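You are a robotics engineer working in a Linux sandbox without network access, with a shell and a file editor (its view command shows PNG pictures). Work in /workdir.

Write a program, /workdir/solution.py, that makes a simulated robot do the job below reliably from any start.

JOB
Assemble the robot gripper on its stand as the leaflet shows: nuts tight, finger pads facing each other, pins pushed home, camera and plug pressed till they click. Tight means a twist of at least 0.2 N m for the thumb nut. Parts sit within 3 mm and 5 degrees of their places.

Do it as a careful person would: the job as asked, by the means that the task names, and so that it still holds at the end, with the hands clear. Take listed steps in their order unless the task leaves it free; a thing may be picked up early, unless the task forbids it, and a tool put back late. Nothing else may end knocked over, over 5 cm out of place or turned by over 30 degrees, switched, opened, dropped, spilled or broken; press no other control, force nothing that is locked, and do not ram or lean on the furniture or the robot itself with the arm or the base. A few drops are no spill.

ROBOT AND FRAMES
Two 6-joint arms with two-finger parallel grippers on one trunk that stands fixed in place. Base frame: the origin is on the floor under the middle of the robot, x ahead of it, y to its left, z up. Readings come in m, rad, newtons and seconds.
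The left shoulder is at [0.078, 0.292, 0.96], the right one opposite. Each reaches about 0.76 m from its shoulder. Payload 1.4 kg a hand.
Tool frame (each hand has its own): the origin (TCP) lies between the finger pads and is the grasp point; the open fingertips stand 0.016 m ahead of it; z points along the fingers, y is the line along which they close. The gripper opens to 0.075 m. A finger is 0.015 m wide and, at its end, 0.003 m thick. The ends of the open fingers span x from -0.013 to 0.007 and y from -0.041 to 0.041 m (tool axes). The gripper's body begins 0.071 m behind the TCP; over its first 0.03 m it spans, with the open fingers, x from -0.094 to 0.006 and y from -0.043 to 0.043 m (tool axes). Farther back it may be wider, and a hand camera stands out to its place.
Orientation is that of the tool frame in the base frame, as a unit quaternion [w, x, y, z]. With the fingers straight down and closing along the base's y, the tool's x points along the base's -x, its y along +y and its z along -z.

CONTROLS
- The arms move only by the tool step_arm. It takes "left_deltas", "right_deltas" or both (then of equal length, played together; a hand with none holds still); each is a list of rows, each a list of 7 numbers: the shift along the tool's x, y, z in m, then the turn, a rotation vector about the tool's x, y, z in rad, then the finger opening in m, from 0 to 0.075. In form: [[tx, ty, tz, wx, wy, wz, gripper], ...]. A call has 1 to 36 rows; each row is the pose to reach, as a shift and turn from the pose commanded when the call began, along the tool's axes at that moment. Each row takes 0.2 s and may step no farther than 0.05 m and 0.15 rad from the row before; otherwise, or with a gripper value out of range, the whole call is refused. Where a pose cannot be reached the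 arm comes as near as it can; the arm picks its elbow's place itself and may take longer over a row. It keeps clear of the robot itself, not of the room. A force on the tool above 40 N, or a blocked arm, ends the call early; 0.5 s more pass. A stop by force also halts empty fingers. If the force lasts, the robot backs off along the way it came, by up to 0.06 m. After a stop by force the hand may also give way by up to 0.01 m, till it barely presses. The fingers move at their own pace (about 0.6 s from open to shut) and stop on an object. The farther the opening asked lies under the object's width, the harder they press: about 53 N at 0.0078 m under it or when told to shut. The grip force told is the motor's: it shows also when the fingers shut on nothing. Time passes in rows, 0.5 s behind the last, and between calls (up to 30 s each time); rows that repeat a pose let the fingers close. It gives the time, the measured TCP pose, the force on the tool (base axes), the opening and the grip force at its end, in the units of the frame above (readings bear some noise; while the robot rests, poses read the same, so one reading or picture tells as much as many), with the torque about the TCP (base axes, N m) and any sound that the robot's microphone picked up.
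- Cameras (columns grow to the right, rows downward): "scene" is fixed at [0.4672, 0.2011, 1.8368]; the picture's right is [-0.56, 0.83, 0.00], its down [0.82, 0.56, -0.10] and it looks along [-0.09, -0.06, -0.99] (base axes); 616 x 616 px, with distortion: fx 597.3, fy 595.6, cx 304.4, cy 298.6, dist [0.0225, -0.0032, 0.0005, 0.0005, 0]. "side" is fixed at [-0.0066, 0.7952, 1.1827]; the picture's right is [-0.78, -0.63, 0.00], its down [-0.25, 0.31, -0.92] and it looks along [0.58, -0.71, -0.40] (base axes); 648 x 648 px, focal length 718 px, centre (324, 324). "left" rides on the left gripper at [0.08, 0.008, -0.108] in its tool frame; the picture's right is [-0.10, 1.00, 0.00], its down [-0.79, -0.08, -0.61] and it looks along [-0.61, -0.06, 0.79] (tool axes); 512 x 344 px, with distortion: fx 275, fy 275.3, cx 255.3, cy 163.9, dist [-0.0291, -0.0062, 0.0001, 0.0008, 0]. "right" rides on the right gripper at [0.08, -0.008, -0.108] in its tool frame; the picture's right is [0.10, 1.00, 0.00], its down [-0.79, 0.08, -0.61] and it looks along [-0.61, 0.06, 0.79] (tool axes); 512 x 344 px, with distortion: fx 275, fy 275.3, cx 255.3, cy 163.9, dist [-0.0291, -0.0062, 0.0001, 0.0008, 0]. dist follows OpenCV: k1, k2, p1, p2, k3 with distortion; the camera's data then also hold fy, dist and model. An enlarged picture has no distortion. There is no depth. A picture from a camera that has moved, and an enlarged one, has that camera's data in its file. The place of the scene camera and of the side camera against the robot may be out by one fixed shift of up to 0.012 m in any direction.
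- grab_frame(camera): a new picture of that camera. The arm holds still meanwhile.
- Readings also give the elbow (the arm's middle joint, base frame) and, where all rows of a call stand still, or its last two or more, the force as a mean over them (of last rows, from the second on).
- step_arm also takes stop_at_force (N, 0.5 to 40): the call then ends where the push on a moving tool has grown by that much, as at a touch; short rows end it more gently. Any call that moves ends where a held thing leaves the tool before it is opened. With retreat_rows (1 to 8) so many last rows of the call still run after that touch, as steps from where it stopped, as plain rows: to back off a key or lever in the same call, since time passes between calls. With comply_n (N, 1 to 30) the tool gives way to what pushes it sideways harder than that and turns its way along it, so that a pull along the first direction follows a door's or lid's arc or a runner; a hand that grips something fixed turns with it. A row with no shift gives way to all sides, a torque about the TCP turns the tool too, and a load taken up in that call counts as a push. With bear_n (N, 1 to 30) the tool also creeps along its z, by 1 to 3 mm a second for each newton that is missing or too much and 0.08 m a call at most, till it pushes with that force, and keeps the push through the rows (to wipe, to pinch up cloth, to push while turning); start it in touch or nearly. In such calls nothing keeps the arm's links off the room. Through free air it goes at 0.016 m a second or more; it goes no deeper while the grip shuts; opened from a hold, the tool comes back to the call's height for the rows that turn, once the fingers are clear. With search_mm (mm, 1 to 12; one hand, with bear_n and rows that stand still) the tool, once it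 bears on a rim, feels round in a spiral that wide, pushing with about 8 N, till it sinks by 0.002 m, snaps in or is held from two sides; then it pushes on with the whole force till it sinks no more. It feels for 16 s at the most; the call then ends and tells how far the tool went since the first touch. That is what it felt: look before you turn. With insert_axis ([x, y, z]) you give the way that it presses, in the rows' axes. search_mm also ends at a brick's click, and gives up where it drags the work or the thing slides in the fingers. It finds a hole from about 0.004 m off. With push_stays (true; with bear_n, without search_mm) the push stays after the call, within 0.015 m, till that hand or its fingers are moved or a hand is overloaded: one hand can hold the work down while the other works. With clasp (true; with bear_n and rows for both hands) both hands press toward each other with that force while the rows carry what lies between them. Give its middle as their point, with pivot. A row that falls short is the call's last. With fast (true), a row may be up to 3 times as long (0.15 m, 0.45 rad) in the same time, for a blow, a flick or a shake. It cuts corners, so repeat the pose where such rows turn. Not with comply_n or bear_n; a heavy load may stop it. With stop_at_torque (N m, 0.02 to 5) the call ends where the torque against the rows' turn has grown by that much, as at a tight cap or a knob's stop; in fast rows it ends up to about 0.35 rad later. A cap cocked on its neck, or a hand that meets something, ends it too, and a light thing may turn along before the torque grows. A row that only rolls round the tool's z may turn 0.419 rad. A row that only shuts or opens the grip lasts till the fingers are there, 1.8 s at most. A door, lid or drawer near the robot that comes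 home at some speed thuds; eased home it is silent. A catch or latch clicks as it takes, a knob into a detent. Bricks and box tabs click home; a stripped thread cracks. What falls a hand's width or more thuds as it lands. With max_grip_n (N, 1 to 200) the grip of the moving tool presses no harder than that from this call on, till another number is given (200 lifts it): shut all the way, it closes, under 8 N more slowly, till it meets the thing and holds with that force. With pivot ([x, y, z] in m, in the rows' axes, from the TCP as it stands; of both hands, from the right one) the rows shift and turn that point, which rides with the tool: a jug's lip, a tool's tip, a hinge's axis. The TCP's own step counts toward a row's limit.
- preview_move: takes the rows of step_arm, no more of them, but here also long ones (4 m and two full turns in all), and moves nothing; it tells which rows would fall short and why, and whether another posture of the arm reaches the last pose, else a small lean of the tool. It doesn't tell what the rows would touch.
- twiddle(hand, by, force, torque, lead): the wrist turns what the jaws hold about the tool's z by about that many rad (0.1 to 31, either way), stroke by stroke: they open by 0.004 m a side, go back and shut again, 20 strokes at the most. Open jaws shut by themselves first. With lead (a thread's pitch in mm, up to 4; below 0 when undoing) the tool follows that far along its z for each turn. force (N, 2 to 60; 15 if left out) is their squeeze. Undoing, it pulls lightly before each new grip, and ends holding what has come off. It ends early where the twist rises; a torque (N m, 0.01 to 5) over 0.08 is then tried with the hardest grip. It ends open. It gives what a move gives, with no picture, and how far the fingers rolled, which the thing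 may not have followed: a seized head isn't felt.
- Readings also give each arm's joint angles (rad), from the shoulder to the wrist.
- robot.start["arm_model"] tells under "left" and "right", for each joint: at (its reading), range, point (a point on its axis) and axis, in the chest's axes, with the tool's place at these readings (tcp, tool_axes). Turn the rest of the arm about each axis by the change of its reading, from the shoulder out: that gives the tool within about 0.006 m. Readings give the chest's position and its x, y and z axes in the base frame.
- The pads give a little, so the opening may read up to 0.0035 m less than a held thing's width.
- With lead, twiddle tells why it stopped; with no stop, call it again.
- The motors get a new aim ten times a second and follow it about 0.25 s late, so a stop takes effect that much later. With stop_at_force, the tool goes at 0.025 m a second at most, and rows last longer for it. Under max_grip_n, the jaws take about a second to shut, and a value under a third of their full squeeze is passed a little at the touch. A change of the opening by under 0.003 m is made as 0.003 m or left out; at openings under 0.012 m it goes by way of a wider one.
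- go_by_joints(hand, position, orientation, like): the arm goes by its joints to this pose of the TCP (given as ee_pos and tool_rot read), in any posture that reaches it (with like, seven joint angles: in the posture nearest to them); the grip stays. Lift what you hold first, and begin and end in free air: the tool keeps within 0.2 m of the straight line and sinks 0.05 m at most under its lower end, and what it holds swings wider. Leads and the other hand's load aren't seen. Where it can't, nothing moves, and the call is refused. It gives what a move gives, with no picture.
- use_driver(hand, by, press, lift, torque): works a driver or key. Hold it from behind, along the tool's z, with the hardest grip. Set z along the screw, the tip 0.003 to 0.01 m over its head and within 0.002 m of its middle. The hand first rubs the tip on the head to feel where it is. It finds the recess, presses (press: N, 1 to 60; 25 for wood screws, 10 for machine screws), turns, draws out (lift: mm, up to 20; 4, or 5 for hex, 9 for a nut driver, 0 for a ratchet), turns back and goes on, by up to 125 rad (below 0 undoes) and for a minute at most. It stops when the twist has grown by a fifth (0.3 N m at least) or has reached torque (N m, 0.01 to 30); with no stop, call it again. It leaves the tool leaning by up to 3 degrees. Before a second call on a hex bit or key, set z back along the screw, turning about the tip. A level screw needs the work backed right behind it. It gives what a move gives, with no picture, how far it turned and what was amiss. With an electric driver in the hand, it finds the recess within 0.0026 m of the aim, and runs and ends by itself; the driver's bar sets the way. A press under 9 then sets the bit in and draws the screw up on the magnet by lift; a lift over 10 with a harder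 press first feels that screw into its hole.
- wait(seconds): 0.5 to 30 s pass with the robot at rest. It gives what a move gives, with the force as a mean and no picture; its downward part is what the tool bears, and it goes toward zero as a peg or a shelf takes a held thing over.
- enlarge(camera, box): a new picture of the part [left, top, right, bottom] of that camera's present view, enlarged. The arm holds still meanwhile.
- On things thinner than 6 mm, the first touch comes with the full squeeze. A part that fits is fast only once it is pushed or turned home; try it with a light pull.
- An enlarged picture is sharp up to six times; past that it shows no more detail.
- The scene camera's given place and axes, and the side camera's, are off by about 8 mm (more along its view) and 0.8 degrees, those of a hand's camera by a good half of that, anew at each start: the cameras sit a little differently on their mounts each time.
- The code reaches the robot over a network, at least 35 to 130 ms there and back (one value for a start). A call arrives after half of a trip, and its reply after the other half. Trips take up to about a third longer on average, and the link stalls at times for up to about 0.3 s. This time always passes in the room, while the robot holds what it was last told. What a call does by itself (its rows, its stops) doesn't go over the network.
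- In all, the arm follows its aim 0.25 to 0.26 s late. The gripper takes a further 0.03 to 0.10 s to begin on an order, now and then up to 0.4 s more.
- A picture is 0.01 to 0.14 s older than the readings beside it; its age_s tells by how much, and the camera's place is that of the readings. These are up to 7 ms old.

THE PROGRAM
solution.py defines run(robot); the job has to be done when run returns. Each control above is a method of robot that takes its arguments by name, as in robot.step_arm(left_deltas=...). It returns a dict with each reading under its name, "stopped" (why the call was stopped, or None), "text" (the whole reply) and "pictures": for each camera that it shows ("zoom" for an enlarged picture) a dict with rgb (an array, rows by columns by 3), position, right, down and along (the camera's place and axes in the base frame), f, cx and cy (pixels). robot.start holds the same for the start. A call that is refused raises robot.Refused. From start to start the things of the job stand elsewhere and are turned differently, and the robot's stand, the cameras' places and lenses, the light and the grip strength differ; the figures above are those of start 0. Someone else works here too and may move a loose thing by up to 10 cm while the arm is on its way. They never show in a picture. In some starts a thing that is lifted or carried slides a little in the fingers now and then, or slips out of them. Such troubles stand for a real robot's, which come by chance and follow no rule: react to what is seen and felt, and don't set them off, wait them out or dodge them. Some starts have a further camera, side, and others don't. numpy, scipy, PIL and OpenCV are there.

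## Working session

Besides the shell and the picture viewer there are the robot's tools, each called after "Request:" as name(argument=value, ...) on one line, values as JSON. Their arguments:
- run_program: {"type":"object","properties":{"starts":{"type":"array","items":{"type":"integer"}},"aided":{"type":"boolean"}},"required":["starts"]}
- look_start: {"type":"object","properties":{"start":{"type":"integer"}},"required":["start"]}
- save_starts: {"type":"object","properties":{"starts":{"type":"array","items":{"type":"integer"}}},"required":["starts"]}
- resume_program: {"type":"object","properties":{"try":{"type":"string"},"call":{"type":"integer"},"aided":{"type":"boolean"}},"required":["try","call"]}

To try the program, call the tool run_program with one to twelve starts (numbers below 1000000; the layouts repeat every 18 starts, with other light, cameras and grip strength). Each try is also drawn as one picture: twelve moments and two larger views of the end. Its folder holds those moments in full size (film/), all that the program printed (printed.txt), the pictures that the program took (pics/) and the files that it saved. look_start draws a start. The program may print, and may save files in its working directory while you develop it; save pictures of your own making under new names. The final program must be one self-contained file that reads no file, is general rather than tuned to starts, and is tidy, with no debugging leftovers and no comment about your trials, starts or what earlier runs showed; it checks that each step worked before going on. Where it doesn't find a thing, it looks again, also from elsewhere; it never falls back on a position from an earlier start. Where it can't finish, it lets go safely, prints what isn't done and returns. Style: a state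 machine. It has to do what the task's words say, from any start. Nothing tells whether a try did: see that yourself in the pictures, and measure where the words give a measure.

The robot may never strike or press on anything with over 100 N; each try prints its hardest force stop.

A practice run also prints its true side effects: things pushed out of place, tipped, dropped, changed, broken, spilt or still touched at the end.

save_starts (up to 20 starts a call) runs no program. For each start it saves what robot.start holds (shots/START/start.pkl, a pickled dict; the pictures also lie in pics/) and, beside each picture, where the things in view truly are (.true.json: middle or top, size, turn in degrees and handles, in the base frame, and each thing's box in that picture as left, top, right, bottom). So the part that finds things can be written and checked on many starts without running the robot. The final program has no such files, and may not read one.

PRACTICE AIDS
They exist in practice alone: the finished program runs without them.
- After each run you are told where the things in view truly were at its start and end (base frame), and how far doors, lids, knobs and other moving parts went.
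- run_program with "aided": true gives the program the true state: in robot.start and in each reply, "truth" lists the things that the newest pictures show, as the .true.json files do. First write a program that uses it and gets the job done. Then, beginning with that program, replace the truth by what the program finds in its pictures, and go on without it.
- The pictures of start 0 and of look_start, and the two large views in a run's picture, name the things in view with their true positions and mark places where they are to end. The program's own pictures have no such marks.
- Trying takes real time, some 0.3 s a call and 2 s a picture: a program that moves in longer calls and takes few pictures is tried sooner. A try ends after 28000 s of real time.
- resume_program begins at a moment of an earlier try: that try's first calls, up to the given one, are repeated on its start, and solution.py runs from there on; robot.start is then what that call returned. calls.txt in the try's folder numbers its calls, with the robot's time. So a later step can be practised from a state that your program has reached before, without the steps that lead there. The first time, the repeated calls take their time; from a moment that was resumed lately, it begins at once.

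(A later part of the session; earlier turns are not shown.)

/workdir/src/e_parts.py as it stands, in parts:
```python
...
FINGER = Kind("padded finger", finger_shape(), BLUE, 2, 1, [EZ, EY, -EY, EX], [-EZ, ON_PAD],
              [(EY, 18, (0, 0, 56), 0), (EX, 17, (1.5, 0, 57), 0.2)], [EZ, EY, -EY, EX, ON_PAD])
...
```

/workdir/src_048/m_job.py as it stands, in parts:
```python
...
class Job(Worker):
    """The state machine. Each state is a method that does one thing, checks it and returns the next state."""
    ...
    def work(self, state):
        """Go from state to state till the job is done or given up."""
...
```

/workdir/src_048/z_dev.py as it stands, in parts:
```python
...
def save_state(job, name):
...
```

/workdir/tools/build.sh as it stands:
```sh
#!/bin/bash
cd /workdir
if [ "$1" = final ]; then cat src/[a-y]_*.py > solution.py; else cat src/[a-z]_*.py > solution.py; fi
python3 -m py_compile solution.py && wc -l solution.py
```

Request:
run_program(starts=[174,175,176,177,178,179,180,181,182,183,184,185])

```text
start 174: the program ran to its end; ended at 1365 s after 1301 calls; force stops 0; side effects: none; picture: runs/051_start174/film.png
truly, at the start (base frame, m): spacer plate middle [0.377, 0.261, 0.726], turned 89.0 degrees; camera bracket middle [0.45, -0.072, 0.725], turned 109.0 degrees; gripper body middle [0.478, 0.272, 0.753], turned -94.0 degrees; padded finger middle [0.403, 0.374, 0.754], turned -3.0 degrees; lock pin middle [0.605, -0.061, 0.727], turned -92.0 degrees; padded finger middle [0.449, 0.386, 0.754], turned 7.0 degrees; lock pin middle [0.565, -0.11, 0.727], turned -99.0 degrees; thumb nut middle [0.612, 0.135, 0.733], turned -45.0 degrees; thumb nut middle [0.441, 0.132, 0.733], turned -107.0 degrees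; wrist camera middle [0.579, 0.375, 0.736], turned -6.0 degrees; link plug middle [0.403, -0.206, 0.727], turned 145.0 degrees; water bottle middle [0.53, 0.65, 0.95], turned -90.0 degrees; shock cradle middle [0.44, -0.305, 0.74], turned -90.0 degrees; pop shield middle [0.55, -0.359, 0.812], turned -90.0 degrees; stem middle [0.43, -0.385, 0.744], turned -90.0 degrees; battery middle [0.55, -0.293, 0.749], turned -90.0 degrees
truly, at the end (base frame, m): spacer plate middle [0.535, 0.06, 0.768], turned -90.0 degrees; camera bracket middle [0.508, 0.06, 0.779], turned -90.0 degrees; gripper body middle [0.535, 0.06, 0.817], turned 90.0 degrees; padded finger middle [0.535, 0.075, 0.864], turned -90.0 degrees; lock pin middle [0.524, 0.077, 0.84], turned -90.0 degrees; padded finger middle [0.535, 0.044, 0.864], turned 90.0 degrees; lock pin middle [0.524, 0.043, 0.84], turned -90.0 degrees; thumb nut middle [0.535, 0.117, 0.805], turned -89.0 degrees; thumb nut middle [0.535, 0.003, 0.805], turned -105.0 degrees; wrist camera middle [0.479, 0.06, 0.795], turned -90.0 degrees; link plug middle [0.479, 0.045, 0.818], turned -157.0 degrees; stem middle [0.43, -0.385, 0.744], turned -90.0 degrees; shock cradle middle [0.44, -0.305, 0.74], turned -90.0 degrees; pop shield middle [0.55, -0.359, 0.812], turned -90.0 degrees; water bottle middle [0.53, 0.65, 0.95], turned -90.0 degrees
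The spacer plate is in its seat.
The camera bracket is in its seat.
The gripper body is in its seat.
Mishap in screw: the thumb nut has left the hand
The thumb nut is in its seat.
The thumb nut is in its seat.
The padded finger is in its seat.
The padded finger is in its seat.
The lock pin is in its seat.
The lock pin is in its seat.
The wrist camera is in its seat.
The link plug is in its seat.

start 175: the program ran to its end; ended at 1271 s after 1176 calls; force stops 0; side effects: none; picture: runs/051_start175/film.png
truly, at the start (base frame, m): spacer plate middle [0.383, 0.278, 0.726], turned -88.0 degrees; camera bracket middle [0.392, -0.09, 0.725], turned 86.0 degrees; gripper body middle [0.46, 0.208, 0.753], turned -96.0 degrees; padded finger middle [0.36, 0.16, 0.754], turned -52.0 degrees; lock pin middle [0.499, -0.067, 0.727], turned -103.0 degrees; padded finger middle [0.627, 0.311, 0.754], turned -64.0 degrees; lock pin middle [0.504, -0.149, 0.727], turned -58.0 degrees; thumb nut middle [0.35, 0.379, 0.733], turned 96.0 degrees; thumb nut middle [0.56, 0.071, 0.733], turned -77.0 degrees; wrist camera middle [0.565, 0.384, 0.736], turned -126.0 degrees; link plug middle [0.382, 0.08, 0.727], turned 21.0 degrees; shock cradle middle [0.39, -0.305, 0.74], turned -90.0 degrees; battery middle [0.5, -0.293, 0.749], turned -90.0 degrees; leaflet middle [0.659, 0.059, 0.867], turned -89.0 degrees; pop shield middle [0.5, -0.359, 0.812], turned -90.0 degrees; stem middle [0.38, -0.385, 0.744], turned -90.0 degrees
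truly, at the end (base frame, m): spacer plate middle [0.485, 0.06, 0.768], turned -90.0 degrees; camera bracket middle [0.458, 0.06, 0.779], turned -90.0 degrees; gripper body middle [0.485, 0.06, 0.817], turned -90.0 degrees; padded finger middle [0.485, 0.075, 0.864], turned -90.0 degrees; lock pin middle [0.474, 0.043, 0.84], turned -90.0 degrees; padded finger middle [0.485, 0.044, 0.864], turned 90.0 degrees; lock pin middle [0.474, 0.077, 0.84], turned -90.0 degrees; thumb nut middle [0.485, 0.117, 0.805], turned -127.0 degrees; thumb nut middle [0.485, 0.003, 0.805], turned 12.0 degrees; wrist camera middle [0.429, 0.06, 0.795], turned -90.0 degrees; link plug middle [0.429, 0.045, 0.818], turned -158.0 degrees; stem middle [0.38, -0.385, 0.744], turned -90.0 degrees; shock cradle middle [0.39, -0.305, 0.74], turned -90.0 degrees; pop shield middle [0.5, -0.359, 0.812], turned -90.0 degrees; cast foot middle [0.459, -0.49, 0.735], turned -90.0 degrees
The spacer plate is in its seat.
The camera bracket is in its seat.
The gripper body is in its seat.
The thumb nut is in its seat.
The thumb nut is in its seat.
The padded finger is in its seat.
The padded finger is in its seat.
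The lock pin is in its seat.
The lock pin is in its seat.
The wrist camera is in its seat.
The link plug is in its seat.

start 176: the program ran to its end; ended at 1167 s after 1205 calls; force stops 0; side effects: none; picture: runs/051_start176/film.png
truly, at the start (base frame, m): spacer plate middle [0.374, 0.242, 0.726], turned -89.0 degrees; camera bracket middle [0.387, -0.097, 0.725], turned 161.0 degrees; gripper body middle [0.448, 0.232, 0.753], turned 91.0 degrees; padded finger middle [0.407, 0.118, 0.754], turned 42.0 degrees; lock pin middle [0.534, -0.064, 0.727], turned -122.0 degrees; padded finger middle [0.441, 0.354, 0.754], turned 36.0 degrees; lock pin middle [0.534, -0.118, 0.727], turned -76.0 degrees; thumb nut middle [0.395, 0.01, 0.733], turned -94.0 degrees; thumb nut middle [0.554, 0.142, 0.733], turned 38.0 degrees; wrist camera middle [0.626, 0.317, 0.736], turned 10.0 degrees; link plug middle [0.557, -0.206, 0.727], turned -133.0 degrees; shock cradle middle [0.39, -0.305, 0.74], turned -90.0 degrees; battery middle [0.5, -0.293, 0.749], turned -90.0 degrees; pop shield middle [0.5, -0.359, 0.812], turned -90.0 degrees; stem middle [0.38, -0.385, 0.744], turned -90.0 degrees; leaflet middle [0.662, 0.054, 0.867], turned -93.0 degrees
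truly, at the end (base frame, m): spacer plate middle [0.485, 0.06, 0.768], turned -90.0 degrees; camera bracket middle [0.458, 0.06, 0.779], turned -90.0 degrees; gripper body middle [0.485, 0.06, 0.817], turned 90.0 degrees; padded finger middle [0.485, 0.075, 0.864], turned -90.0 degrees; lock pin middle [0.474, 0.077, 0.84], turned -90.0 degrees; padded finger middle [0.485, 0.044, 0.864], turned 90.0 degrees; lock pin middle [0.474, 0.043, 0.84], turned -90.0 degrees; thumb nut middle [0.485, 0.003, 0.805], turned -64.0 degrees; thumb nut middle [0.485, 0.117, 0.805], turned -23.0 degrees; wrist camera middle [0.429, 0.06, 0.795], turned -90.0 degrees; link plug middle [0.429, 0.045, 0.818], turned 162.0 degrees; stem middle [0.38, -0.385, 0.744], turned -90.0 degrees; shock cradle middle [0.39, -0.305, 0.74], turned -90.0 degrees; bottle cap middle [0.48, 0.65, 1.048], turned -90.0 degrees; pop shield middle [0.5, -0.359, 0.812], turned -90.0 degrees; water bottle middle [0.48, 0.65, 0.95], turned -90.0 degrees
The spacer plate is in its seat.
The camera bracket is in its seat.
The gripper body is in its seat.
The thumb nut is in its seat.
The thumb nut is in its seat.
The padded finger is in its seat.
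The padded finger is in its seat.
The lock pin is in its seat.
The lock pin is in its seat.
The wrist camera is in its seat.
The link plug is in its seat.

start 177: the program ran to its end; ended at 1338 s after 1280 calls; force stops 0; side effects: none; picture: runs/051_start177/film.png
truly, at the start (base frame, m): spacer plate middle [0.405, 0.116, 0.726], turned -174.0 degrees; camera bracket middle [0.394, -0.278, 0.725], turned -112.0 degrees; gripper body middle [0.471, 0.242, 0.753], turned 71.0 degrees; padded finger middle [0.398, 0.26, 0.754], turned -16.0 degrees; lock pin middle [0.423, -0.16, 0.727], turned -95.0 degrees; padded finger middle [0.579, 0.06, 0.754], turned -37.0 degrees; lock pin middle [0.536, -0.155, 0.727], turned -122.0 degrees; thumb nut middle [0.564, -0.092, 0.733], turned 50.0 degrees; thumb nut middle [0.375, -0.101, 0.733], turned 129.0 degrees; wrist camera middle [0.619, 0.257, 0.736], turned -167.0 degrees; link plug middle [0.338, -0.029, 0.727], turned 28.0 degrees; shock cradle middle [0.39, -0.405, 0.74], turned -90.0 degrees; leaflet middle [0.671, -0.031, 0.867], turned -89.0 degrees; battery middle [0.5, -0.393, 0.749], turned -90.0 degrees; pop shield middle [0.5, -0.459, 0.812], turned -90.0 degrees; stem middle [0.38, -0.485, 0.744], turned -90.0 degrees
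truly, at the end (base frame, m): spacer plate middle [0.485, -0.04, 0.768], turned -90.0 degrees; camera bracket middle [0.458, -0.04, 0.779], turned -90.0 degrees; gripper body middle [0.485, -0.04, 0.817], turned -90.0 degrees; padded finger middle [0.485, -0.056, 0.864], turned 90.0 degrees; lock pin middle [0.474, -0.023, 0.84], turned -90.0 degrees; padded finger middle [0.485, -0.025, 0.864], turned -89.0 degrees; lock pin middle [0.474, -0.057, 0.84], turned -90.0 degrees; thumb nut middle [0.485, 0.017, 0.805], turned -95.0 degrees; thumb nut middle [0.485, -0.097, 0.805], turned -160.0 degrees; wrist camera middle [0.429, -0.04, 0.795], turned -90.0 degrees; link plug middle [0.429, -0.055, 0.818], turned 174.0 degrees; water bottle middle [0.48, 0.55, 0.95], turned -90.0 degrees; shock cradle middle [0.39, -0.405, 0.74], turned -90.0 degrees; stem middle [0.38, -0.485, 0.744], turned -90.0 degrees; pop shield middle [0.5, -0.459, 0.812], turned -90.0 degrees; battery middle [0.5, -0.393, 0.749], turned -90.0 degrees
The spacer plate is in its seat.
The camera bracket is in its seat.
The gripper body is in its seat.
The thumb nut is in its seat.
The thumb nut is in its seat.
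The padded finger is in its seat.
The padded finger is in its seat.
The lock pin is in its seat.
The lock pin is in its seat.
The wrist camera is in its seat.
The link plug is in its seat.

start 178: the program ran to its end; ended at 1480 s after 1310 calls; force stops 0; side effects: none; picture: runs/051_start178/film.png
truly, at the start (base frame, m): spacer plate middle [0.417, 0.162, 0.726], turned -85.0 degrees; camera bracket middle [0.46, -0.239, 0.725], turned -101.0 degrees; gripper body middle [0.503, 0.18, 0.753], turned -100.0 degrees; padded finger middle [0.55, 0.045, 0.754], turned 149.0 degrees; lock pin middle [0.555, -0.127, 0.727], turned -96.0 degrees; padded finger middle [0.555, 0.282, 0.754], turned -23.0 degrees; lock pin middle [0.576, -0.221, 0.727], turned -96.0 degrees; thumb nut middle [0.382, -0.046, 0.733], turned 111.0 degrees; thumb nut middle [0.421, -0.112, 0.733], turned -126.0 degrees; wrist camera middle [0.443, 0.029, 0.736], turned 5.0 degrees; link plug middle [0.665, -0.298, 0.727], turned 51.0 degrees; water bottle middle [0.53, 0.55, 0.95], turned -90.0 degrees; shock cradle middle [0.44, -0.405, 0.74], turned -90.0 degrees; calculator middle [0.53, 0.75, 0.858], turned -100.0 degrees; pop shield middle [0.55, -0.459, 0.812], turned -90.0 degrees; battery middle [0.55, -0.393, 0.749], turned -90.0 degrees
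truly, at the end (base frame, m): spacer plate middle [0.535, -0.04, 0.768], turned -90.0 degrees; camera bracket middle [0.508, -0.04, 0.779], turned -90.0 degrees; gripper body middle [0.535, -0.04, 0.817], turned -90.0 degrees; padded finger middle [0.535, -0.056, 0.864], turned 90.0 degrees; lock pin middle [0.524, -0.057, 0.84], turned -90.0 degrees; padded finger middle [0.535, -0.025, 0.864], turned -90.0 degrees; lock pin middle [0.524, -0.023, 0.84], turned -90.0 degrees; thumb nut middle [0.535, -0.097, 0.805], turned 163.0 degrees; thumb nut middle [0.535, 0.017, 0.805], turned 121.0 degrees; wrist camera middle [0.479, -0.04, 0.795], turned -90.0 degrees; link plug middle [0.479, -0.055, 0.818], turned 162.0 degrees; shock cradle middle [0.44, -0.405, 0.74], turned -90.0 degrees; stem middle [0.43, -0.485, 0.744], turned -90.0 degrees; water bottle middle [0.53, 0.55, 0.95], turned -90.0 degrees
The spacer plate is in its seat.
The camera bracket is in its seat.
The gripper body is in its seat.
The thumb nut is in its seat.
The thumb nut is in its seat.
The padded finger is in its seat.
The padded finger is in its seat.
The lock pin is in its seat.
The lock pin is in its seat.
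The wrist camera is in its seat.
The link plug is in its seat.

start 179: the program ran to its end; ended at 1538 s after 1513 calls; force stops 0; side effects: none; picture: runs/051_start179/film.png
truly, at the start (base frame, m): spacer plate middle [0.55, 0.144, 0.726], turned -131.0 degrees; camera bracket middle [0.291, -0.183, 0.725], turned -136.0 degrees; gripper body middle [0.563, -0.009, 0.753], turned 33.0 degrees; padded finger middle [0.63, 0.082, 0.754], turned -121.0 degrees; lock pin middle [0.412, -0.155, 0.727], turned -145.0 degrees; padded finger middle [0.394, -0.076, 0.754], turned 29.0 degrees; lock pin middle [0.392, -0.229, 0.727], turned -133.0 degrees; thumb nut middle [0.482, 0.06, 0.733], turned 139.0 degrees; thumb nut middle [0.599, -0.125, 0.733], turned -115.0 degrees; wrist camera middle [0.435, 0.001, 0.736], turned -8.0 degrees; link plug middle [0.471, -0.226, 0.727], turned 15.0 degrees; pop shield middle [0.206, -0.431, 0.812], turned -135.0 degrees; battery middle [0.252, -0.384, 0.749], turned -135.0 degrees; shock cradle middle [0.166, -0.315, 0.74], turned -135.0 degrees; stem middle [0.103, -0.364, 0.744], turned -135.0 degrees; leaflet middle [0.621, -0.254, 0.867], turned -135.0 degrees
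truly, at the end (base frame, m): spacer plate middle [0.492, -0.124, 0.768], turned -135.0 degrees; camera bracket middle [0.473, -0.104, 0.779], turned -135.0 degrees; gripper body middle [0.492, -0.124, 0.817], turned 45.0 degrees; padded finger middle [0.503, -0.113, 0.864], turned -136.0 degrees; lock pin middle [0.472, -0.128, 0.84], turned -135.0 degrees; padded finger middle [0.481, -0.135, 0.864], turned 45.0 degrees; lock pin middle [0.496, -0.104, 0.84], turned -135.0 degrees; thumb nut middle [0.451, -0.164, 0.805], turned 113.0 degrees; thumb nut middle [0.532, -0.083, 0.805], turned -140.0 degrees; wrist camera middle [0.452, -0.084, 0.795], turned -135.0 degrees; link plug middle [0.441, -0.094, 0.818], turned -162.0 degrees; pop shield middle [0.206, -0.431, 0.812], turned -135.0 degrees; stem middle [0.103, -0.364, 0.744], turned -135.0 degrees; battery middle [0.252, -0.384, 0.749], turned -135.0 degrees; leaflet middle [0.232, -0.642, 0.867], turned -135.0 degrees; shock cradle middle [0.166, -0.315, 0.74], turned -135.0 degrees
Mishap in set_down: the spacer plate has shifted in the jaws
Mishap in take: the spacer plate has left the hand
The spacer plate is in its seat.
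Mishap in bring: the camera bracket has left the hand
Mishap in take: the camera bracket has left the hand
The camera bracket is in its seat.
The gripper body is in its seat.
The thumb nut is in its seat.
The thumb nut is in its seat.
The padded finger is in its seat.
The padded finger is in its seat.
The lock pin is in its seat.
The lock pin is in its seat.
The wrist camera is in its seat.
The link plug is in its seat.

start 180: the program ran to its end; ended at 1116 s after 1129 calls; force stops 0; side effects: none; picture: runs/051_start180/film.png
truly, at the start (base frame, m): spacer plate middle [0.4, 0.417, 0.726], turned -7.0 degrees; camera bracket middle [0.389, -0.04, 0.725], turned 3.0 degrees; gripper body middle [0.431, 0.262, 0.753], turned -99.0 degrees; padded finger middle [0.411, 0.126, 0.754], turned 141.0 degrees; lock pin middle [0.564, -0.01, 0.727], turned -71.0 degrees; padded finger middle [0.692, 0.403, 0.754], turned 162.0 degrees; lock pin middle [0.562, -0.069, 0.727], turned -103.0 degrees; thumb nut middle [0.362, 0.255, 0.733], turned -11.0 degrees; thumb nut middle [0.557, -0.13, 0.733], turned 170.0 degrees; wrist camera middle [0.551, 0.172, 0.736], turned -168.0 degrees; link plug middle [0.507, -0.204, 0.727], turned 125.0 degrees; stem middle [0.38, -0.335, 0.744], turned -90.0 degrees; pop shield middle [0.5, -0.309, 0.812], turned -90.0 degrees; cast foot middle [0.459, -0.44, 0.735], turned -90.0 degrees; shock cradle middle [0.39, -0.255, 0.74], turned -90.0 degrees; microphone body middle [0.385, -0.645, 0.755], turned -90.0 degrees
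truly, at the end (base frame, m): spacer plate middle [0.485, 0.11, 0.768], turned 90.0 degrees; camera bracket middle [0.458, 0.11, 0.779], turned -90.0 degrees; gripper body middle [0.485, 0.11, 0.817], turned -90.0 degrees; padded finger middle [0.485, 0.125, 0.864], turned -90.0 degrees; lock pin middle [0.474, 0.093, 0.84], turned -90.0 degrees; padded finger middle [0.485, 0.094, 0.864], turned 90.0 degrees; lock pin middle [0.474, 0.127, 0.84], turned -90.0 degrees; thumb nut middle [0.485, 0.167, 0.805], turned 119.0 degrees; thumb nut middle [0.485, 0.053, 0.805], turned -138.0 degrees; wrist camera middle [0.429, 0.11, 0.795], turned -90.0 degrees; link plug middle [0.428, 0.094, 0.818], turned -150.0 degrees; stem middle [0.38, -0.335, 0.744], turned -90.0 degrees; shock cradle middle [0.39, -0.255, 0.74], turned -90.0 degrees; pop shield middle [0.5, -0.309, 0.812], turned -90.0 degrees; cast foot middle [0.459, -0.44, 0.735], turned -90.0 degrees; microphone body middle [0.385, -0.645, 0.755], turned -90.0 degrees
The spacer plate is in its seat.
The camera bracket is in its seat.
The gripper body is in its seat.
The thumb nut is in its seat.
The thumb nut is in its seat.
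The padded finger is in its seat.
The padded finger is in its seat.
The lock pin is in its seat.
The lock pin is in its seat.
The wrist camera is in its seat.
The link plug is in its seat.

start 181: the program ran to its end; ended at 2018 s after 2297 calls; force stops 0; side effects: none; picture: runs/051_start181/film.png
truly, at the start (base frame, m): spacer plate middle [0.349, 0.205, 0.726], turned -87.0 degrees; camera bracket middle [0.384, -0.134, 0.725], turned -98.0 degrees; gripper body middle [0.456, 0.187, 0.753], turned -95.0 degrees; padded finger middle [0.585, 0.045, 0.754], turned 5.0 degrees; lock pin middle [0.487, -0.128, 0.727], turned -64.0 degrees; padded finger middle [0.359, 0.312, 0.754], turned -7.0 degrees; lock pin middle [0.504, -0.192, 0.727], turned -84.0 degrees; thumb nut middle [0.571, -0.007, 0.733], turned 68.0 degrees; thumb nut middle [0.354, -0.297, 0.733], turned 174.0 degrees; wrist camera middle [0.536, 0.078, 0.738], turned -70.0 degrees; link plug middle [0.575, -0.324, 0.727], turned 130.0 degrees; shock cradle middle [0.39, -0.355, 0.74], turned -90.0 degrees; pop shield middle [0.5, -0.409, 0.812], turned -90.0 degrees; battery middle [0.5, -0.343, 0.749], turned -90.0 degrees; stem middle [0.38, -0.435, 0.744], turned -90.0 degrees; leaflet middle [0.669, 0.01, 0.867], turned -90.0 degrees
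truly, at the end (base frame, m): spacer plate middle [0.485, 0.01, 0.768], turned -90.0 degrees; camera bracket middle [0.458, 0.01, 0.779], turned -90.0 degrees; gripper body middle [0.485, 0.01, 0.817], turned -90.0 degrees; padded finger middle [0.585, 0.045, 0.754], turned 5.0 degrees; lock pin middle [0.487, -0.128, 0.727], turned -64.0 degrees; padded finger middle [0.485, 0.025, 0.864], turned -90.0 degrees; lock pin middle [0.504, -0.192, 0.727], turned -84.0 degrees; thumb nut middle [0.485, -0.047, 0.805], turned 64.0 degrees; thumb nut middle [0.485, 0.067, 0.805], turned 140.0 degrees; wrist camera middle [0.386, 0.07, 0.736], turned -120.0 degrees; link plug middle [0.575, -0.324, 0.727], turned 130.0 degrees; stem middle [0.38, -0.435, 0.744], turned -90.0 degrees; shock cradle middle [0.39, -0.355, 0.74], turned -90.0 degrees; pop shield middle [0.5, -0.409, 0.812], turned -90.0 degrees; cast foot middle [0.458, -0.54, 0.735], turned -90.0 degrees; battery middle [0.5, -0.343, 0.749], turned -90.0 degrees
The spacer plate is in its seat.
The camera bracket is in its seat.
The gripper body is in its seat.
The thumb nut is in its seat.
The thumb nut is in its seat.
The padded finger is in its seat.
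Not done: the padded finger is not fitted.
Not done: the lock pin is not fitted.
Not done: the lock pin is not fitted.
Not done: the wrist camera is not fitted.
Not done: the link plug is not fitted.

start 182: the program ran to its end; ended at 1419 s after 1476 calls; force stops 0; side effects: none; picture: runs/051_start182/film.png
truly, at the start (base frame, m): spacer plate middle [0.364, 0.095, 0.726], turned 73.0 degrees; camera bracket middle [0.386, -0.244, 0.725], turned -86.0 degrees; gripper body middle [0.457, 0.095, 0.753], turned -85.0 degrees; padded finger middle [0.556, -0.079, 0.754], turned 114.0 degrees; lock pin middle [0.492, -0.224, 0.727], turned -93.0 degrees; padded finger middle [0.404, 0.221, 0.754], turned 11.0 degrees; lock pin middle [0.518, -0.277, 0.727], turned -71.0 degrees; thumb nut middle [0.348, -0.073, 0.733], turned 34.0 degrees; thumb nut middle [0.366, -0.139, 0.733], turned 160.0 degrees; wrist camera middle [0.41, -0.045, 0.736], turned -174.0 degrees; link plug middle [0.41, -0.389, 0.727], turned -44.0 degrees; shock cradle middle [0.39, -0.455, 0.74], turned -90.0 degrees; pop shield middle [0.5, -0.509, 0.812], turned -90.0 degrees; battery middle [0.5, -0.443, 0.749], turned -90.0 degrees; stem middle [0.38, -0.535, 0.744], turned -90.0 degrees; leaflet middle [0.658, -0.198, 0.867], turned -91.0 degrees
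truly, at the end (base frame, m): spacer plate middle [0.485, -0.09, 0.768], turned 90.0 degrees; camera bracket middle [0.458, -0.09, 0.779], turned -90.0 degrees; gripper body middle [0.485, -0.09, 0.817], turned -90.0 degrees; padded finger middle [0.485, -0.106, 0.864], turned 90.0 degrees; lock pin middle [0.474, -0.073, 0.84], turned -90.0 degrees; padded finger middle [0.485, -0.075, 0.864], turned -90.0 degrees; lock pin middle [0.474, -0.107, 0.84], turned -90.0 degrees; thumb nut middle [0.485, -0.033, 0.805], turned -27.0 degrees; thumb nut middle [0.485, -0.147, 0.805], turned -72.0 degrees; wrist camera middle [0.429, -0.09, 0.795], turned -90.0 degrees; link plug middle [0.429, -0.105, 0.818], turned -153.0 degrees; bottle cap middle [0.48, 0.5, 1.048], turned -90.0 degrees; water bottle middle [0.48, 0.5, 0.95], turned -90.0 degrees; shock cradle middle [0.39, -0.455, 0.74], turned -90.0 degrees; stem middle [0.38, -0.535, 0.744], turned -90.0 degrees; pop shield middle [0.5, -0.509, 0.812], turned -90.0 degrees
The spacer plate is in its seat.
The camera bracket is in its seat.
The gripper body is in its seat.
The thumb nut is in its seat.
The thumb nut is in its seat.
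The padded finger is in its seat.
The padded finger is in its seat.
The lock pin is in its seat.
The lock pin is in its seat.
The wrist camera is in its seat.
Mishap in set_down: the link plug has shifted in the jaws
The link plug is in its seat.

start 183: the program ran to its end; ended at 1227 s after 1267 calls; force stops 0; side effects: none; picture: runs/051_start183/film.png
truly, at the start (base frame, m): spacer plate middle [0.408, 0.185, 0.726], turned -85.0 degrees; camera bracket middle [0.443, -0.254, 0.725], turned 58.0 degrees; gripper body middle [0.507, 0.2, 0.753], turned 68.0 degrees; padded finger middle [0.532, 0.092, 0.754], turned 54.0 degrees; lock pin middle [0.59, -0.187, 0.727], turned -93.0 degrees; padded finger middle [0.71, 0.271, 0.754], turned -116.0 degrees; lock pin middle [0.567, -0.235, 0.727], turned -76.0 degrees; thumb nut middle [0.607, -0.108, 0.733], turned 84.0 degrees; thumb nut middle [0.486, -0.139, 0.733], turned 4.0 degrees; wrist camera middle [0.428, 0.017, 0.736], turned -177.0 degrees; link plug middle [0.468, 0.074, 0.727], turned 126.0 degrees; stem middle [0.43, -0.485, 0.744], turned -90.0 degrees; shock cradle middle [0.44, -0.405, 0.74], turned -90.0 degrees; pop shield middle [0.55, -0.459, 0.812], turned -90.0 degrees; cast foot middle [0.508, -0.59, 0.735], turned -90.0 degrees; battery middle [0.55, -0.393, 0.749], turned -90.0 degrees
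truly, at the end (base frame, m): spacer plate middle [0.535, -0.04, 0.768], turned -90.0 degrees; camera bracket middle [0.508, -0.04, 0.779], turned -90.0 degrees; gripper body middle [0.535, -0.04, 0.817], turned 90.0 degrees; padded finger middle [0.535, -0.056, 0.864], turned 90.0 degrees; lock pin middle [0.524, -0.023, 0.84], turned -90.0 degrees; padded finger middle [0.535, -0.025, 0.864], turned -90.0 degrees; lock pin middle [0.523, -0.057, 0.84], turned -90.0 degrees; thumb nut middle [0.535, -0.097, 0.805], turned 34.0 degrees; thumb nut middle [0.535, 0.017, 0.805], turned -74.0 degrees; wrist camera middle [0.479, -0.041, 0.795], turned -90.0 degrees; link plug middle [0.479, -0.056, 0.818], turned -152.0 degrees; stem middle [0.43, -0.485, 0.744], turned -90.0 degrees; shock cradle middle [0.44, -0.405, 0.74], turned -90.0 degrees; water bottle middle [0.53, 0.55, 0.95], turned -90.0 degrees
The spacer plate is in its seat.
The camera bracket is in its seat.
The gripper body is in its seat.
The thumb nut is in its seat.
The thumb nut is in its seat.
The padded finger is in its seat.
The padded finger is in its seat.
The lock pin is in its seat.
The lock pin is in its seat.
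The wrist camera is in its seat.
The link plug is in its seat.

start 184: the program ran to its end; ended at 1521 s after 1452 calls; force stops 0; side effects: none; picture: runs/051_start184/film.png
truly, at the start (base frame, m): spacer plate middle [0.36, 0.291, 0.726], turned -82.0 degrees; camera bracket middle [0.396, -0.036, 0.725], turned 177.0 degrees; gripper body middle [0.45, 0.307, 0.753], turned -88.0 degrees; padded finger middle [0.566, 0.274, 0.754], turned -41.0 degrees; lock pin middle [0.533, -0.021, 0.727], turned -105.0 degrees; padded finger middle [0.5, 0.321, 0.754], turned 83.0 degrees; lock pin middle [0.532, -0.077, 0.727], turned -96.0 degrees; thumb nut middle [0.474, 0.417, 0.733], turned 119.0 degrees; thumb nut middle [0.386, 0.12, 0.733], turned -118.0 degrees; wrist camera middle [0.536, 0.169, 0.736], turned 127.0 degrees; link plug middle [0.546, 0.025, 0.727], turned 1.0 degrees; stem middle [0.38, -0.335, 0.744], turned -90.0 degrees; pop shield middle [0.5, -0.309, 0.812], turned -90.0 degrees; shock cradle middle [0.39, -0.255, 0.74], turned -90.0 degrees; cast foot middle [0.458, -0.44, 0.735], turned -90.0 degrees; microphone body middle [0.385, -0.645, 0.755], turned -90.0 degrees
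truly, at the end (base frame, m): spacer plate middle [0.485, 0.11, 0.768], turned -90.0 degrees; camera bracket middle [0.458, 0.11, 0.779], turned -90.0 degrees; gripper body middle [0.485, 0.11, 0.817], turned 90.0 degrees; padded finger middle [0.485, 0.094, 0.864], turned 90.0 degrees; lock pin middle [0.474, 0.127, 0.84], turned -90.0 degrees; padded finger middle [0.485, 0.125, 0.864], turned -90.0 degrees; lock pin middle [0.473, 0.093, 0.84], turned -90.0 degrees; thumb nut middle [0.485, 0.167, 0.805], turned -22.0 degrees; thumb nut middle [0.485, 0.053, 0.805], turned -110.0 degrees; wrist camera middle [0.429, 0.11, 0.795], turned -90.0 degrees; link plug middle [0.429, 0.095, 0.818], turned 165.0 degrees; stem middle [0.38, -0.335, 0.744], turned -90.0 degrees; shock cradle middle [0.39, -0.255, 0.74], turned -90.0 degrees; pop shield middle [0.5, -0.309, 0.812], turned -90.0 degrees; cast foot middle [0.458, -0.44, 0.735], turned -90.0 degrees; microphone body middle [0.385, -0.645, 0.755], turned -90.0 degrees
The spacer plate is in its seat.
The camera bracket is in its seat.
The gripper body is in its seat.
The thumb nut is in its seat.
The thumb nut is in its seat.
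The padded finger is in its seat.
The padded finger is in its seat.
The lock pin is in its seat.
The lock pin is in its seat.
The wrist camera is in its seat.
The link plug is in its seat.

start 185: the program ran to its end; ended at 1290 s after 1301 calls; force stops 0; side effects: none; picture: runs/051_start185/film.png
truly, at the start (base frame, m): spacer plate middle [0.358, 0.192, 0.726], turned -88.0 degrees; camera bracket middle [0.412, -0.131, 0.725], turned 88.0 degrees; gripper body middle [0.432, 0.344, 0.753], turned -88.0 degrees; padded finger middle [0.397, 0.104, 0.729], turned 124.0 degrees; lock pin middle [0.418, -0.029, 0.727], turned -108.0 degrees; padded finger middle [0.563, 0.144, 0.754], turned 80.0 degrees; lock pin middle [0.549, 0.018, 0.727], turned -108.0 degrees; thumb nut middle [0.406, 0.041, 0.733], turned -100.0 degrees; thumb nut middle [0.546, 0.078, 0.733], turned -144.0 degrees; wrist camera middle [0.439, 0.23, 0.736], turned 156.0 degrees; link plug middle [0.542, -0.168, 0.727], turned -158.0 degrees; shock cradle middle [0.39, -0.255, 0.74], turned -90.0 degrees; pop shield middle [0.5, -0.309, 0.812], turned -90.0 degrees; battery middle [0.5, -0.243, 0.749], turned -90.0 degrees; stem middle [0.38, -0.335, 0.744], turned -90.0 degrees; leaflet middle [0.663, 0.15, 0.867], turned -89.0 degrees
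truly, at the end (base frame, m): spacer plate middle [0.485, 0.11, 0.768], turned -90.0 degrees; camera bracket middle [0.458, 0.11, 0.779], turned -90.0 degrees; gripper body middle [0.485, 0.11, 0.817], turned 90.0 degrees; padded finger middle [0.485, 0.125, 0.864], turned -90.0 degrees; lock pin middle [0.474, 0.127, 0.84], turned -90.0 degrees; padded finger middle [0.485, 0.094, 0.864], turned 90.0 degrees; lock pin middle [0.474, 0.093, 0.84], turned -90.0 degrees; thumb nut middle [0.485, 0.053, 0.805], turned -112.0 degrees; thumb nut middle [0.485, 0.167, 0.805], turned 59.0 degrees; wrist camera middle [0.429, 0.11, 0.795], turned -90.0 degrees; link plug middle [0.429, 0.095, 0.818], turned -122.0 degrees; stem middle [0.38, -0.335, 0.744], turned -90.0 degrees; shock cradle middle [0.39, -0.255, 0.74], turned -90.0 degrees; microphone body middle [0.385, -0.645, 0.755], turned -90.0 degrees; pop shield middle [0.5, -0.309, 0.812], turned -90.0 degrees; cast foot middle [0.458, -0.44, 0.735], turned -90.0 degrees
The spacer plate is in its seat.
The camera bracket is in its seat.
The gripper body is in its seat.
The thumb nut is in its seat.
The thumb nut is in its seat.
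The padded finger is in its seat.
The padded finger is in its seat.
The lock pin is in its seat.
The lock pin is in its seat.
The wrist camera is in its seat.
The link plug is in its seat.
```

View /workdir/runs/051_start181/film.png

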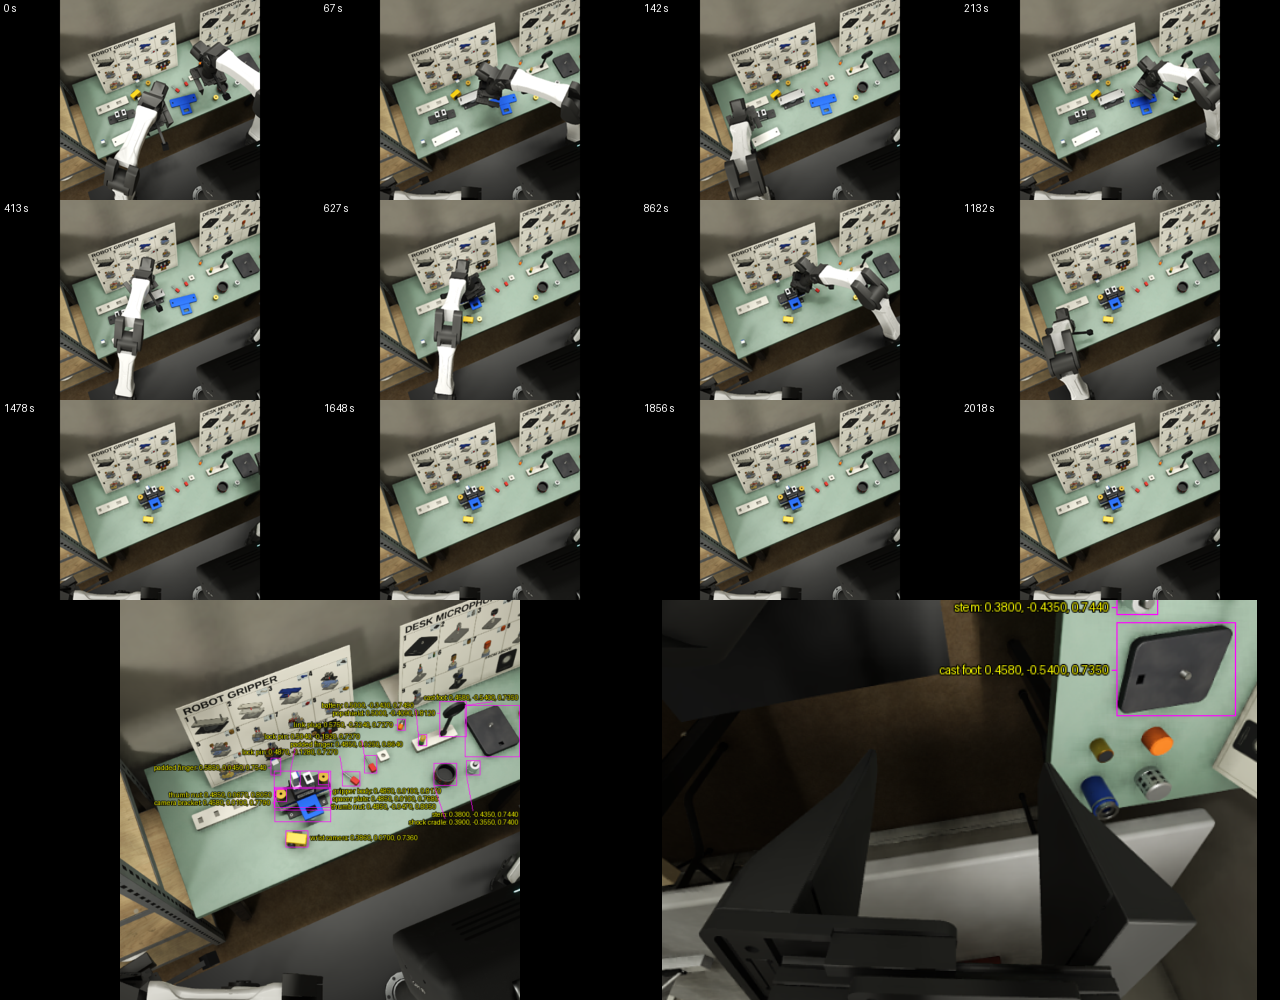

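```bash
cd /workdir; awk '{print $4}' runs/051_start181/calls.txt | sort | uniq -c; awk 'NR%100==0' runs/051_start181/calls.txt | cut -c1-80; cat > exp.py <<'E'
job=Job(robot)
DEV['until']=lambda j,s: j.mishaps>8 or DEV['calls']>1250 or time.time()-DEV['t0']>5000
job.work(job.find_stand)
save_state(job,'end')
E
tools/build.sh
```

```text
   1637 enlarge
      4 go_by_joints
    146 grab_frame
    510 step_arm
100 27.1 s enlarge
200 69.0 s enlarge
300 135.7 s enlarge
400 213.2 s enlarge
500 296.1 s enlarge
600 374.3 s enlarge
700 454.1 s enlarge
800 545.6 s enlarge
900 634.2 s enlarge
1000 840.0 s step_arm
1100 1025.8 s step_arm
1200 1204.4 s step_arm
1300 1267.9 s grab_frame
1400 1337.6 s enlarge
1500 1397.5 s enlarge
1600 1473.5 s enlarge
1700 1548.9 s enlarge
1800 1650.8 s step_arm
1900 1713.9 s enlarge
2000 1796.2 s enlarge
2100 1878.6 s enlarge
2200 1951.5 s enlarge
2982 solution.py
```

```bash
cd /workdir; cat > exp.py <<'E'
job=Job(robot)
DEV['until']=lambda j,s: j.mishaps>8 or DEV['calls']>800 or FINGER in j.sought or j.steps[1].done
job.work(job.find_stand)
save_state(job,'end')
E
cat src/g_fit.py
```

```text
# ---------------------------------------------------------------- fitting a shape to a picture

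def coarseness(radius, reach=0):
    """How far to shrink a picture to look for a thing of this radius within this reach (pixels)."""
    need = max(radius / 20, reach / BORDER)
    return next((shrink for shrink in (1, 2, 3, 4, 6, 8, 12) if shrink >= need), 16)


def slide(picture, shape, M, S, blockers, shrink):
    """The best score that sliding the shape over the picture finds, given the covariance S of M, and its pose."""
    sight = Sight(picture, shape, M, blockers, 1.5 * shrink)
    if len(sight.X) < 8:
        return 0.0, M
    A = sight.motion(M).mean(0)
    C = A @ S @ A.T + np.eye(2) * shrink ** 2 / 4
    reach = int(min(3 * math.sqrt(np.linalg.eigvalsh(C)[1]) / shrink + 1, BORDER))
    shifts = np.stack(np.meshgrid(*[np.arange(-reach, reach + 1) * shrink] * 2), -1)
    scores = shift_scores(picture, sight.probes(M, shrink), reach, shrink)
    scores = scores - 0.025 * (shifts @ np.linalg.inv(C) * shifts).sum(-1)
    best = np.unravel_index(scores.argmax(), scores.shape)
    return float(scores[best]), nudge(M, S @ A.T @ np.linalg.solve(C, shifts[best]))


class Fit:
    """A shape fitted to a picture, from its expected pose M in the camera's frame and the covariance S of that.

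    `support` is the share of its edges that were found, `likeness` tells how well its colours fit, `shown` is the
    length of the edges that should show (m) and `surprise` the squared distance from M in deviations.
    """

    def __init__(self, picture, shape, M, S, blockers=(), begin=None):
        self.picture, self.M = picture, M if begin is None else begin
        self.support = self.likeness = self.surprise = self.merit = 0.0
        self.H, self.g = np.zeros((6, 6)), np.zeros(6)
        S = S + spread(0.02, 0.02)
        sight = self.sight = Sight(picture, shape, self.M, blockers)
        self.shown = len(sight.X) * sight.length
        if len(sight.X) < 10:
            self.shown = 0.0
            return
        radius = np.linalg.norm(np.ptp(sight.X, axis=0)) / 2
        finest = max(1.2, 0.3 * MM * sight.scale)
        width = 2.0 * coarseness(radius * sight.scale)
        if begin is None:
            B = sight.motion(M)
            wobble = math.sqrt(((B @ S) * B).sum() / len(B))
            if wobble > 2 * finest:
                self.M = self._rough(shape, S, blockers, B, coarseness(radius * sight.scale, 2 * wobble))
            width = min(width, 1.5 * wobble)
        prior = np.linalg.inv(S)
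        while True:
            width = max(width, finest)
            sight = self.sight = Sight(picture, shape, self.M, blockers)
            sight.look(self.M, 2.5 * width)
            for _ in range(3):
                H, g = sight.equations(self.M, width)
                self.M = nudge(self.M, np.linalg.solve(H + prior, g - prior @ difference(M, self.M)))
            if width == finest:
                break
            width /= 2
        if len(sight.X) < 10:
            self.shown = 0.0
            return
        H, g = sight.equations(self.M, width)
        self.H, self.g = self._tempered(H, g, radius)
        self.support, self.likeness = sight.support(self.M, 1.3 * width), sight.likeness(self.M)
        self.shown = len(sight.X) * sight.length
        self.surprise = float(difference(M, self.M) @ np.linalg.solve(S + self.bias, difference(M, self.M)))
        self.merit = self.support * (0.4 + 0.6 * self.likeness)

    def place_only(self):
        """Normal equations that tell no more than where in the picture the shape is."""
        A = self.sight.motion(self.M).mean(0)
        blur = 1.5 + 0.02 * np.linalg.norm(np.ptp(self.sight.X, axis=0)) * self.sight.scale
        return A.T @ A / blur ** 2, np.zeros(6)

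    def _rough(self, shape, S, blockers, B, shrink):
        """Slide the shape over the picture, for several values of its most doubtful other motion."""
        A = B.mean(0)
        rest = S - S @ A.T @ np.linalg.solve(A @ S @ A.T + np.eye(2), A @ S)
        sizes, ways = np.linalg.eig(rest @ np.einsum("nij,nik->jk", B, B) / len(B))
        way, size = ways[:, sizes.real.argmax()].real, math.sqrt(max(sizes.real.max(), 1e-9))
        way = way * size / math.sqrt(((B @ way) ** 2).sum() / len(B))
        count = min(int(size / shrink + 0.3), 5)
        tries = []
        for k in np.linspace(-2, 2, 2 * count + 1) if count else [0]:
            score, M = slide(self.picture, shape, nudge(self.M, k * way), S, blockers, shrink)
            tries.append((score - 0.025 * k * k, M))
        return max(tries, key=lambda entry: entry[0])[1]

    def _tempered(self, H, g, radius):
        """Edges are never seen quite where they are, however many samples agree."""
        blur = 0.06 * MM + 0.15 / self.sight.scale
        middle = self.sight.X.mean(0)
        view = middle - self.sight.eye
        bias = np.zeros((6, 6))
        bias[:3, :3] = np.eye(3) * blur ** 2 + np.outer(view, view) * ((blur / radius) ** 2 + 0.001 ** 2)
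        bias[3:, 3:] = np.eye(3) * ((1.5 * blur / radius) ** 2 + 0.001 ** 2)
        A = adjoint(pose(middle))
        self.bias = A @ bias @ A.T
        soften = np.linalg.inv(np.eye(6) + H @ self.bias)
        return soften @ H, soften @ g


def at_rest(kind, T, shift, turn, rise=0.2, tilt=0.3):
    """The covariance of a pose T that is doubtful along the bench (mm, degrees) and far less so out of it."""
    A = adjoint(inv(T) @ pose(apply(T, kind.middle)))
    return A @ spread([shift, shift, rise], [tilt, tilt, turn]) @ A.T


def laid_flat(kind, T):
    """The pose at rest on the bench that is nearest to T."""
    up = max(kind.rests + kind.rare_rests, key=lambda axis: axis @ T[2, :3])
    turn = T[:3, :3] @ kind.resting(up, 0, (0, 0))[:3, :3].T
    return kind.resting(up, heading(turn[:, 0]), apply(T, kind.middle))


def hunt(picture, camera, kind, spot, reach, blockers, thorough=False, rise=0.0, lean=False):
    """The best fit of a resting thing of this kind within about `reach` mm of a spot; `camera` is the camera's pose.

    A thorough hunt also tries the rarer ways to rest; with `lean` the thing may lean on something.
    """
    blockers = in_the_way(blockers, apply(inv(camera), spot), kind.radius + reach * MM)
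    camera = pose(-EZ * rise) @ camera
    shrink = coarseness(kind.radius * picture.f / np.linalg.norm(camera[:3, 3] - [*spot[:2], BENCH]) * 1.2)
    tries = []
    for up in kind.rests + kind.rare_rests * thorough:
        upright = abs(up[2]) == 1
        count = 1 if upright and kind.spin == 0 else 30 // (kind.spin if upright else 1)
        for yaw in np.arange(count) * 12 * DEG:
            T = kind.resting(up, yaw, spot)
            score, M = slide(picture, kind.shape, inv(camera) @ T, at_rest(kind, T, reach / 2, 0.1), blockers, shrink)
            tries.append((score, laid_flat(kind, camera @ M)))
    tries.sort(key=lambda entry: -entry[0])

    def fit(T, *doubt):
        return Fit(picture, kind.shape, inv(camera) @ T, at_rest(kind, T, 6, 12, *doubt), blockers, inv(camera) @ T)

    tried = []
    for score, T in tries:
        if len(tried) < 4 + 2 * thorough and score > 0.7 * tries[0][0] > 0:
            tried += [T] * all(angle(inv(T) @ other) > 20 * DEG for other in tried)
    fits = sorted((fit(T, 0.8, 0.5) for T in tried), key=lambda entry: -entry.merit)
    if lean and fits and fits[0].merit < 0.6:
        for T in [camera @ flat.M for flat in fits[:3]]:
            for tilt in (0 * EX, EX, -EX, EY, -EY):
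                leaning = fit(turned(tilt * 14 * DEG, apply(T, kind.middle)) @ T, 5, 8)
                foot = apply(camera @ leaning.M, kind.shape.cloud)[:, 2].min()
                fits += [leaning] * bool(leaning.merit > fits[0].merit + 0.1 and foot > BENCH - 3 * MM)
    return max(fits, key=lambda entry: entry.merit, default=None)


def on_plane(picture, camera, uv, height):
    """Where the rays of some pixels meet a level plane; those that don't are sent far away."""
    rays = picture.ray(uv) @ camera[:3, :3].T
    return camera[:3, 3] + rays * (height - camera[2, 3]) / np.minimum(rays[..., 2:], -0.05)


def likely_spots(picture, camera, kind, region, rise):
    """Spots where something of this kind's size and colour stands out, best first; `region` tells where to look."""
    scale = picture.f / max((camera[2, 3] - BENCH) / max(-camera[2, 2], 0.5), 0.05)
    size = np.sort(kind.size)[1] * scale * (0.3 if kind.radius > 0.05 else 0.25)
    maps = picture.maps(1)[:, BORDER:-BORDER, BORDER:-BORDER]
    height = apply(kind.resting(kind.rests[0], 0, (0, 0)), kind.middle)[2] + rise
    spots = on_plane(picture, camera, np.stack(np.meshgrid(*map(np.arange, picture.size)), -1), height)
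    hue = {WHITE: 0.3, METAL: 0.3, BLACK: 1.5}.get(kind.colour, 2.5)
    mixed = ((1 - maps[TABLE] + hue * maps[kind.colour]) / (1 + hue) * region(spots)).astype(np.float32)
    response = cv2.GaussianBlur(mixed, (0, 0), size) - cv2.GaussianBlur(mixed, (0, 0), 2.5 * size)
    response *= cv2.GaussianBlur(maps[TABLE], (0, 0), 0.03 * scale) > 0.12
    peaks = (response == cv2.dilate(response, np.ones((2 * int(2 * size) + 3,) * 2))) & (response > 0.03)
    return spots[peaks][np.argsort(-response[peaks])]
```

Request:
run_program(starts=[181])

```text
start 181: the program ran to its end; ended at 718 s after 963 calls; force stops 0; side effects: none; picture: runs/052_start181/film.png
truly, at the start (base frame, m): spacer plate middle [0.349, 0.205, 0.726], turned -87.0 degrees; camera bracket middle [0.384, -0.134, 0.725], turned -98.0 degrees; gripper body middle [0.456, 0.187, 0.753], turned -95.0 degrees; padded finger middle [0.585, 0.045, 0.754], turned 5.0 degrees; lock pin middle [0.487, -0.128, 0.727], turned -64.0 degrees; padded finger middle [0.359, 0.312, 0.754], turned -7.0 degrees; lock pin middle [0.504, -0.192, 0.727], turned -84.0 degrees; thumb nut middle [0.571, -0.007, 0.733], turned 68.0 degrees; thumb nut middle [0.354, -0.297, 0.733], turned 174.0 degrees; wrist camera middle [0.536, 0.078, 0.738], turned -70.0 degrees; link plug middle [0.575, -0.324, 0.727], turned 130.0 degrees; shock cradle middle [0.39, -0.355, 0.74], turned -90.0 degrees; pop shield middle [0.5, -0.409, 0.812], turned -90.0 degrees; battery middle [0.5, -0.343, 0.749], turned -90.0 degrees; stem middle [0.38, -0.435, 0.744], turned -90.0 degrees; leaflet middle [0.669, 0.01, 0.867], turned -90.0 degrees
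truly, at the end (base frame, m): spacer plate middle [0.349, 0.205, 0.726], turned -87.0 degrees; camera bracket middle [0.384, -0.134, 0.725], turned -98.0 degrees; gripper body middle [0.456, 0.187, 0.753], turned -95.0 degrees; padded finger middle [0.585, 0.045, 0.754], turned 5.0 degrees; lock pin middle [0.487, -0.128, 0.727], turned -64.0 degrees; padded finger middle [0.359, 0.312, 0.754], turned -7.0 degrees; lock pin middle [0.504, -0.192, 0.727], turned -84.0 degrees; thumb nut middle [0.571, -0.007, 0.733], turned 68.0 degrees; thumb nut middle [0.354, -0.297, 0.733], turned 174.0 degrees; wrist camera middle [0.536, 0.078, 0.738], turned -70.0 degrees; link plug middle [0.575, -0.324, 0.727], turned 130.0 degrees; pop shield middle [0.5, -0.409, 0.812], turned -90.0 degrees; cast foot middle [0.458, -0.54, 0.735], turned -90.0 degrees; leaflet middle [0.668, -0.54, 0.867], turned -90.0 degrees; stem middle [0.38, -0.435, 0.744], turned -90.0 degrees; battery middle [0.5, -0.343, 0.749], turned -90.0 degrees
Not done: the spacer plate is not fitted.
Not done: the camera bracket is not fitted.
Not done: the gripper body is not fitted.
Not done: the thumb nut is not fitted.
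Not done: the thumb nut is not fitted.
Not done: the padded finger is not fitted.
Not done: the padded finger is not fitted.
Not done: the lock pin is not fitted.
Not done: the lock pin is not fitted.
Not done: the wrist camera is not fitted.
Not done: the link plug is not fitted.
```

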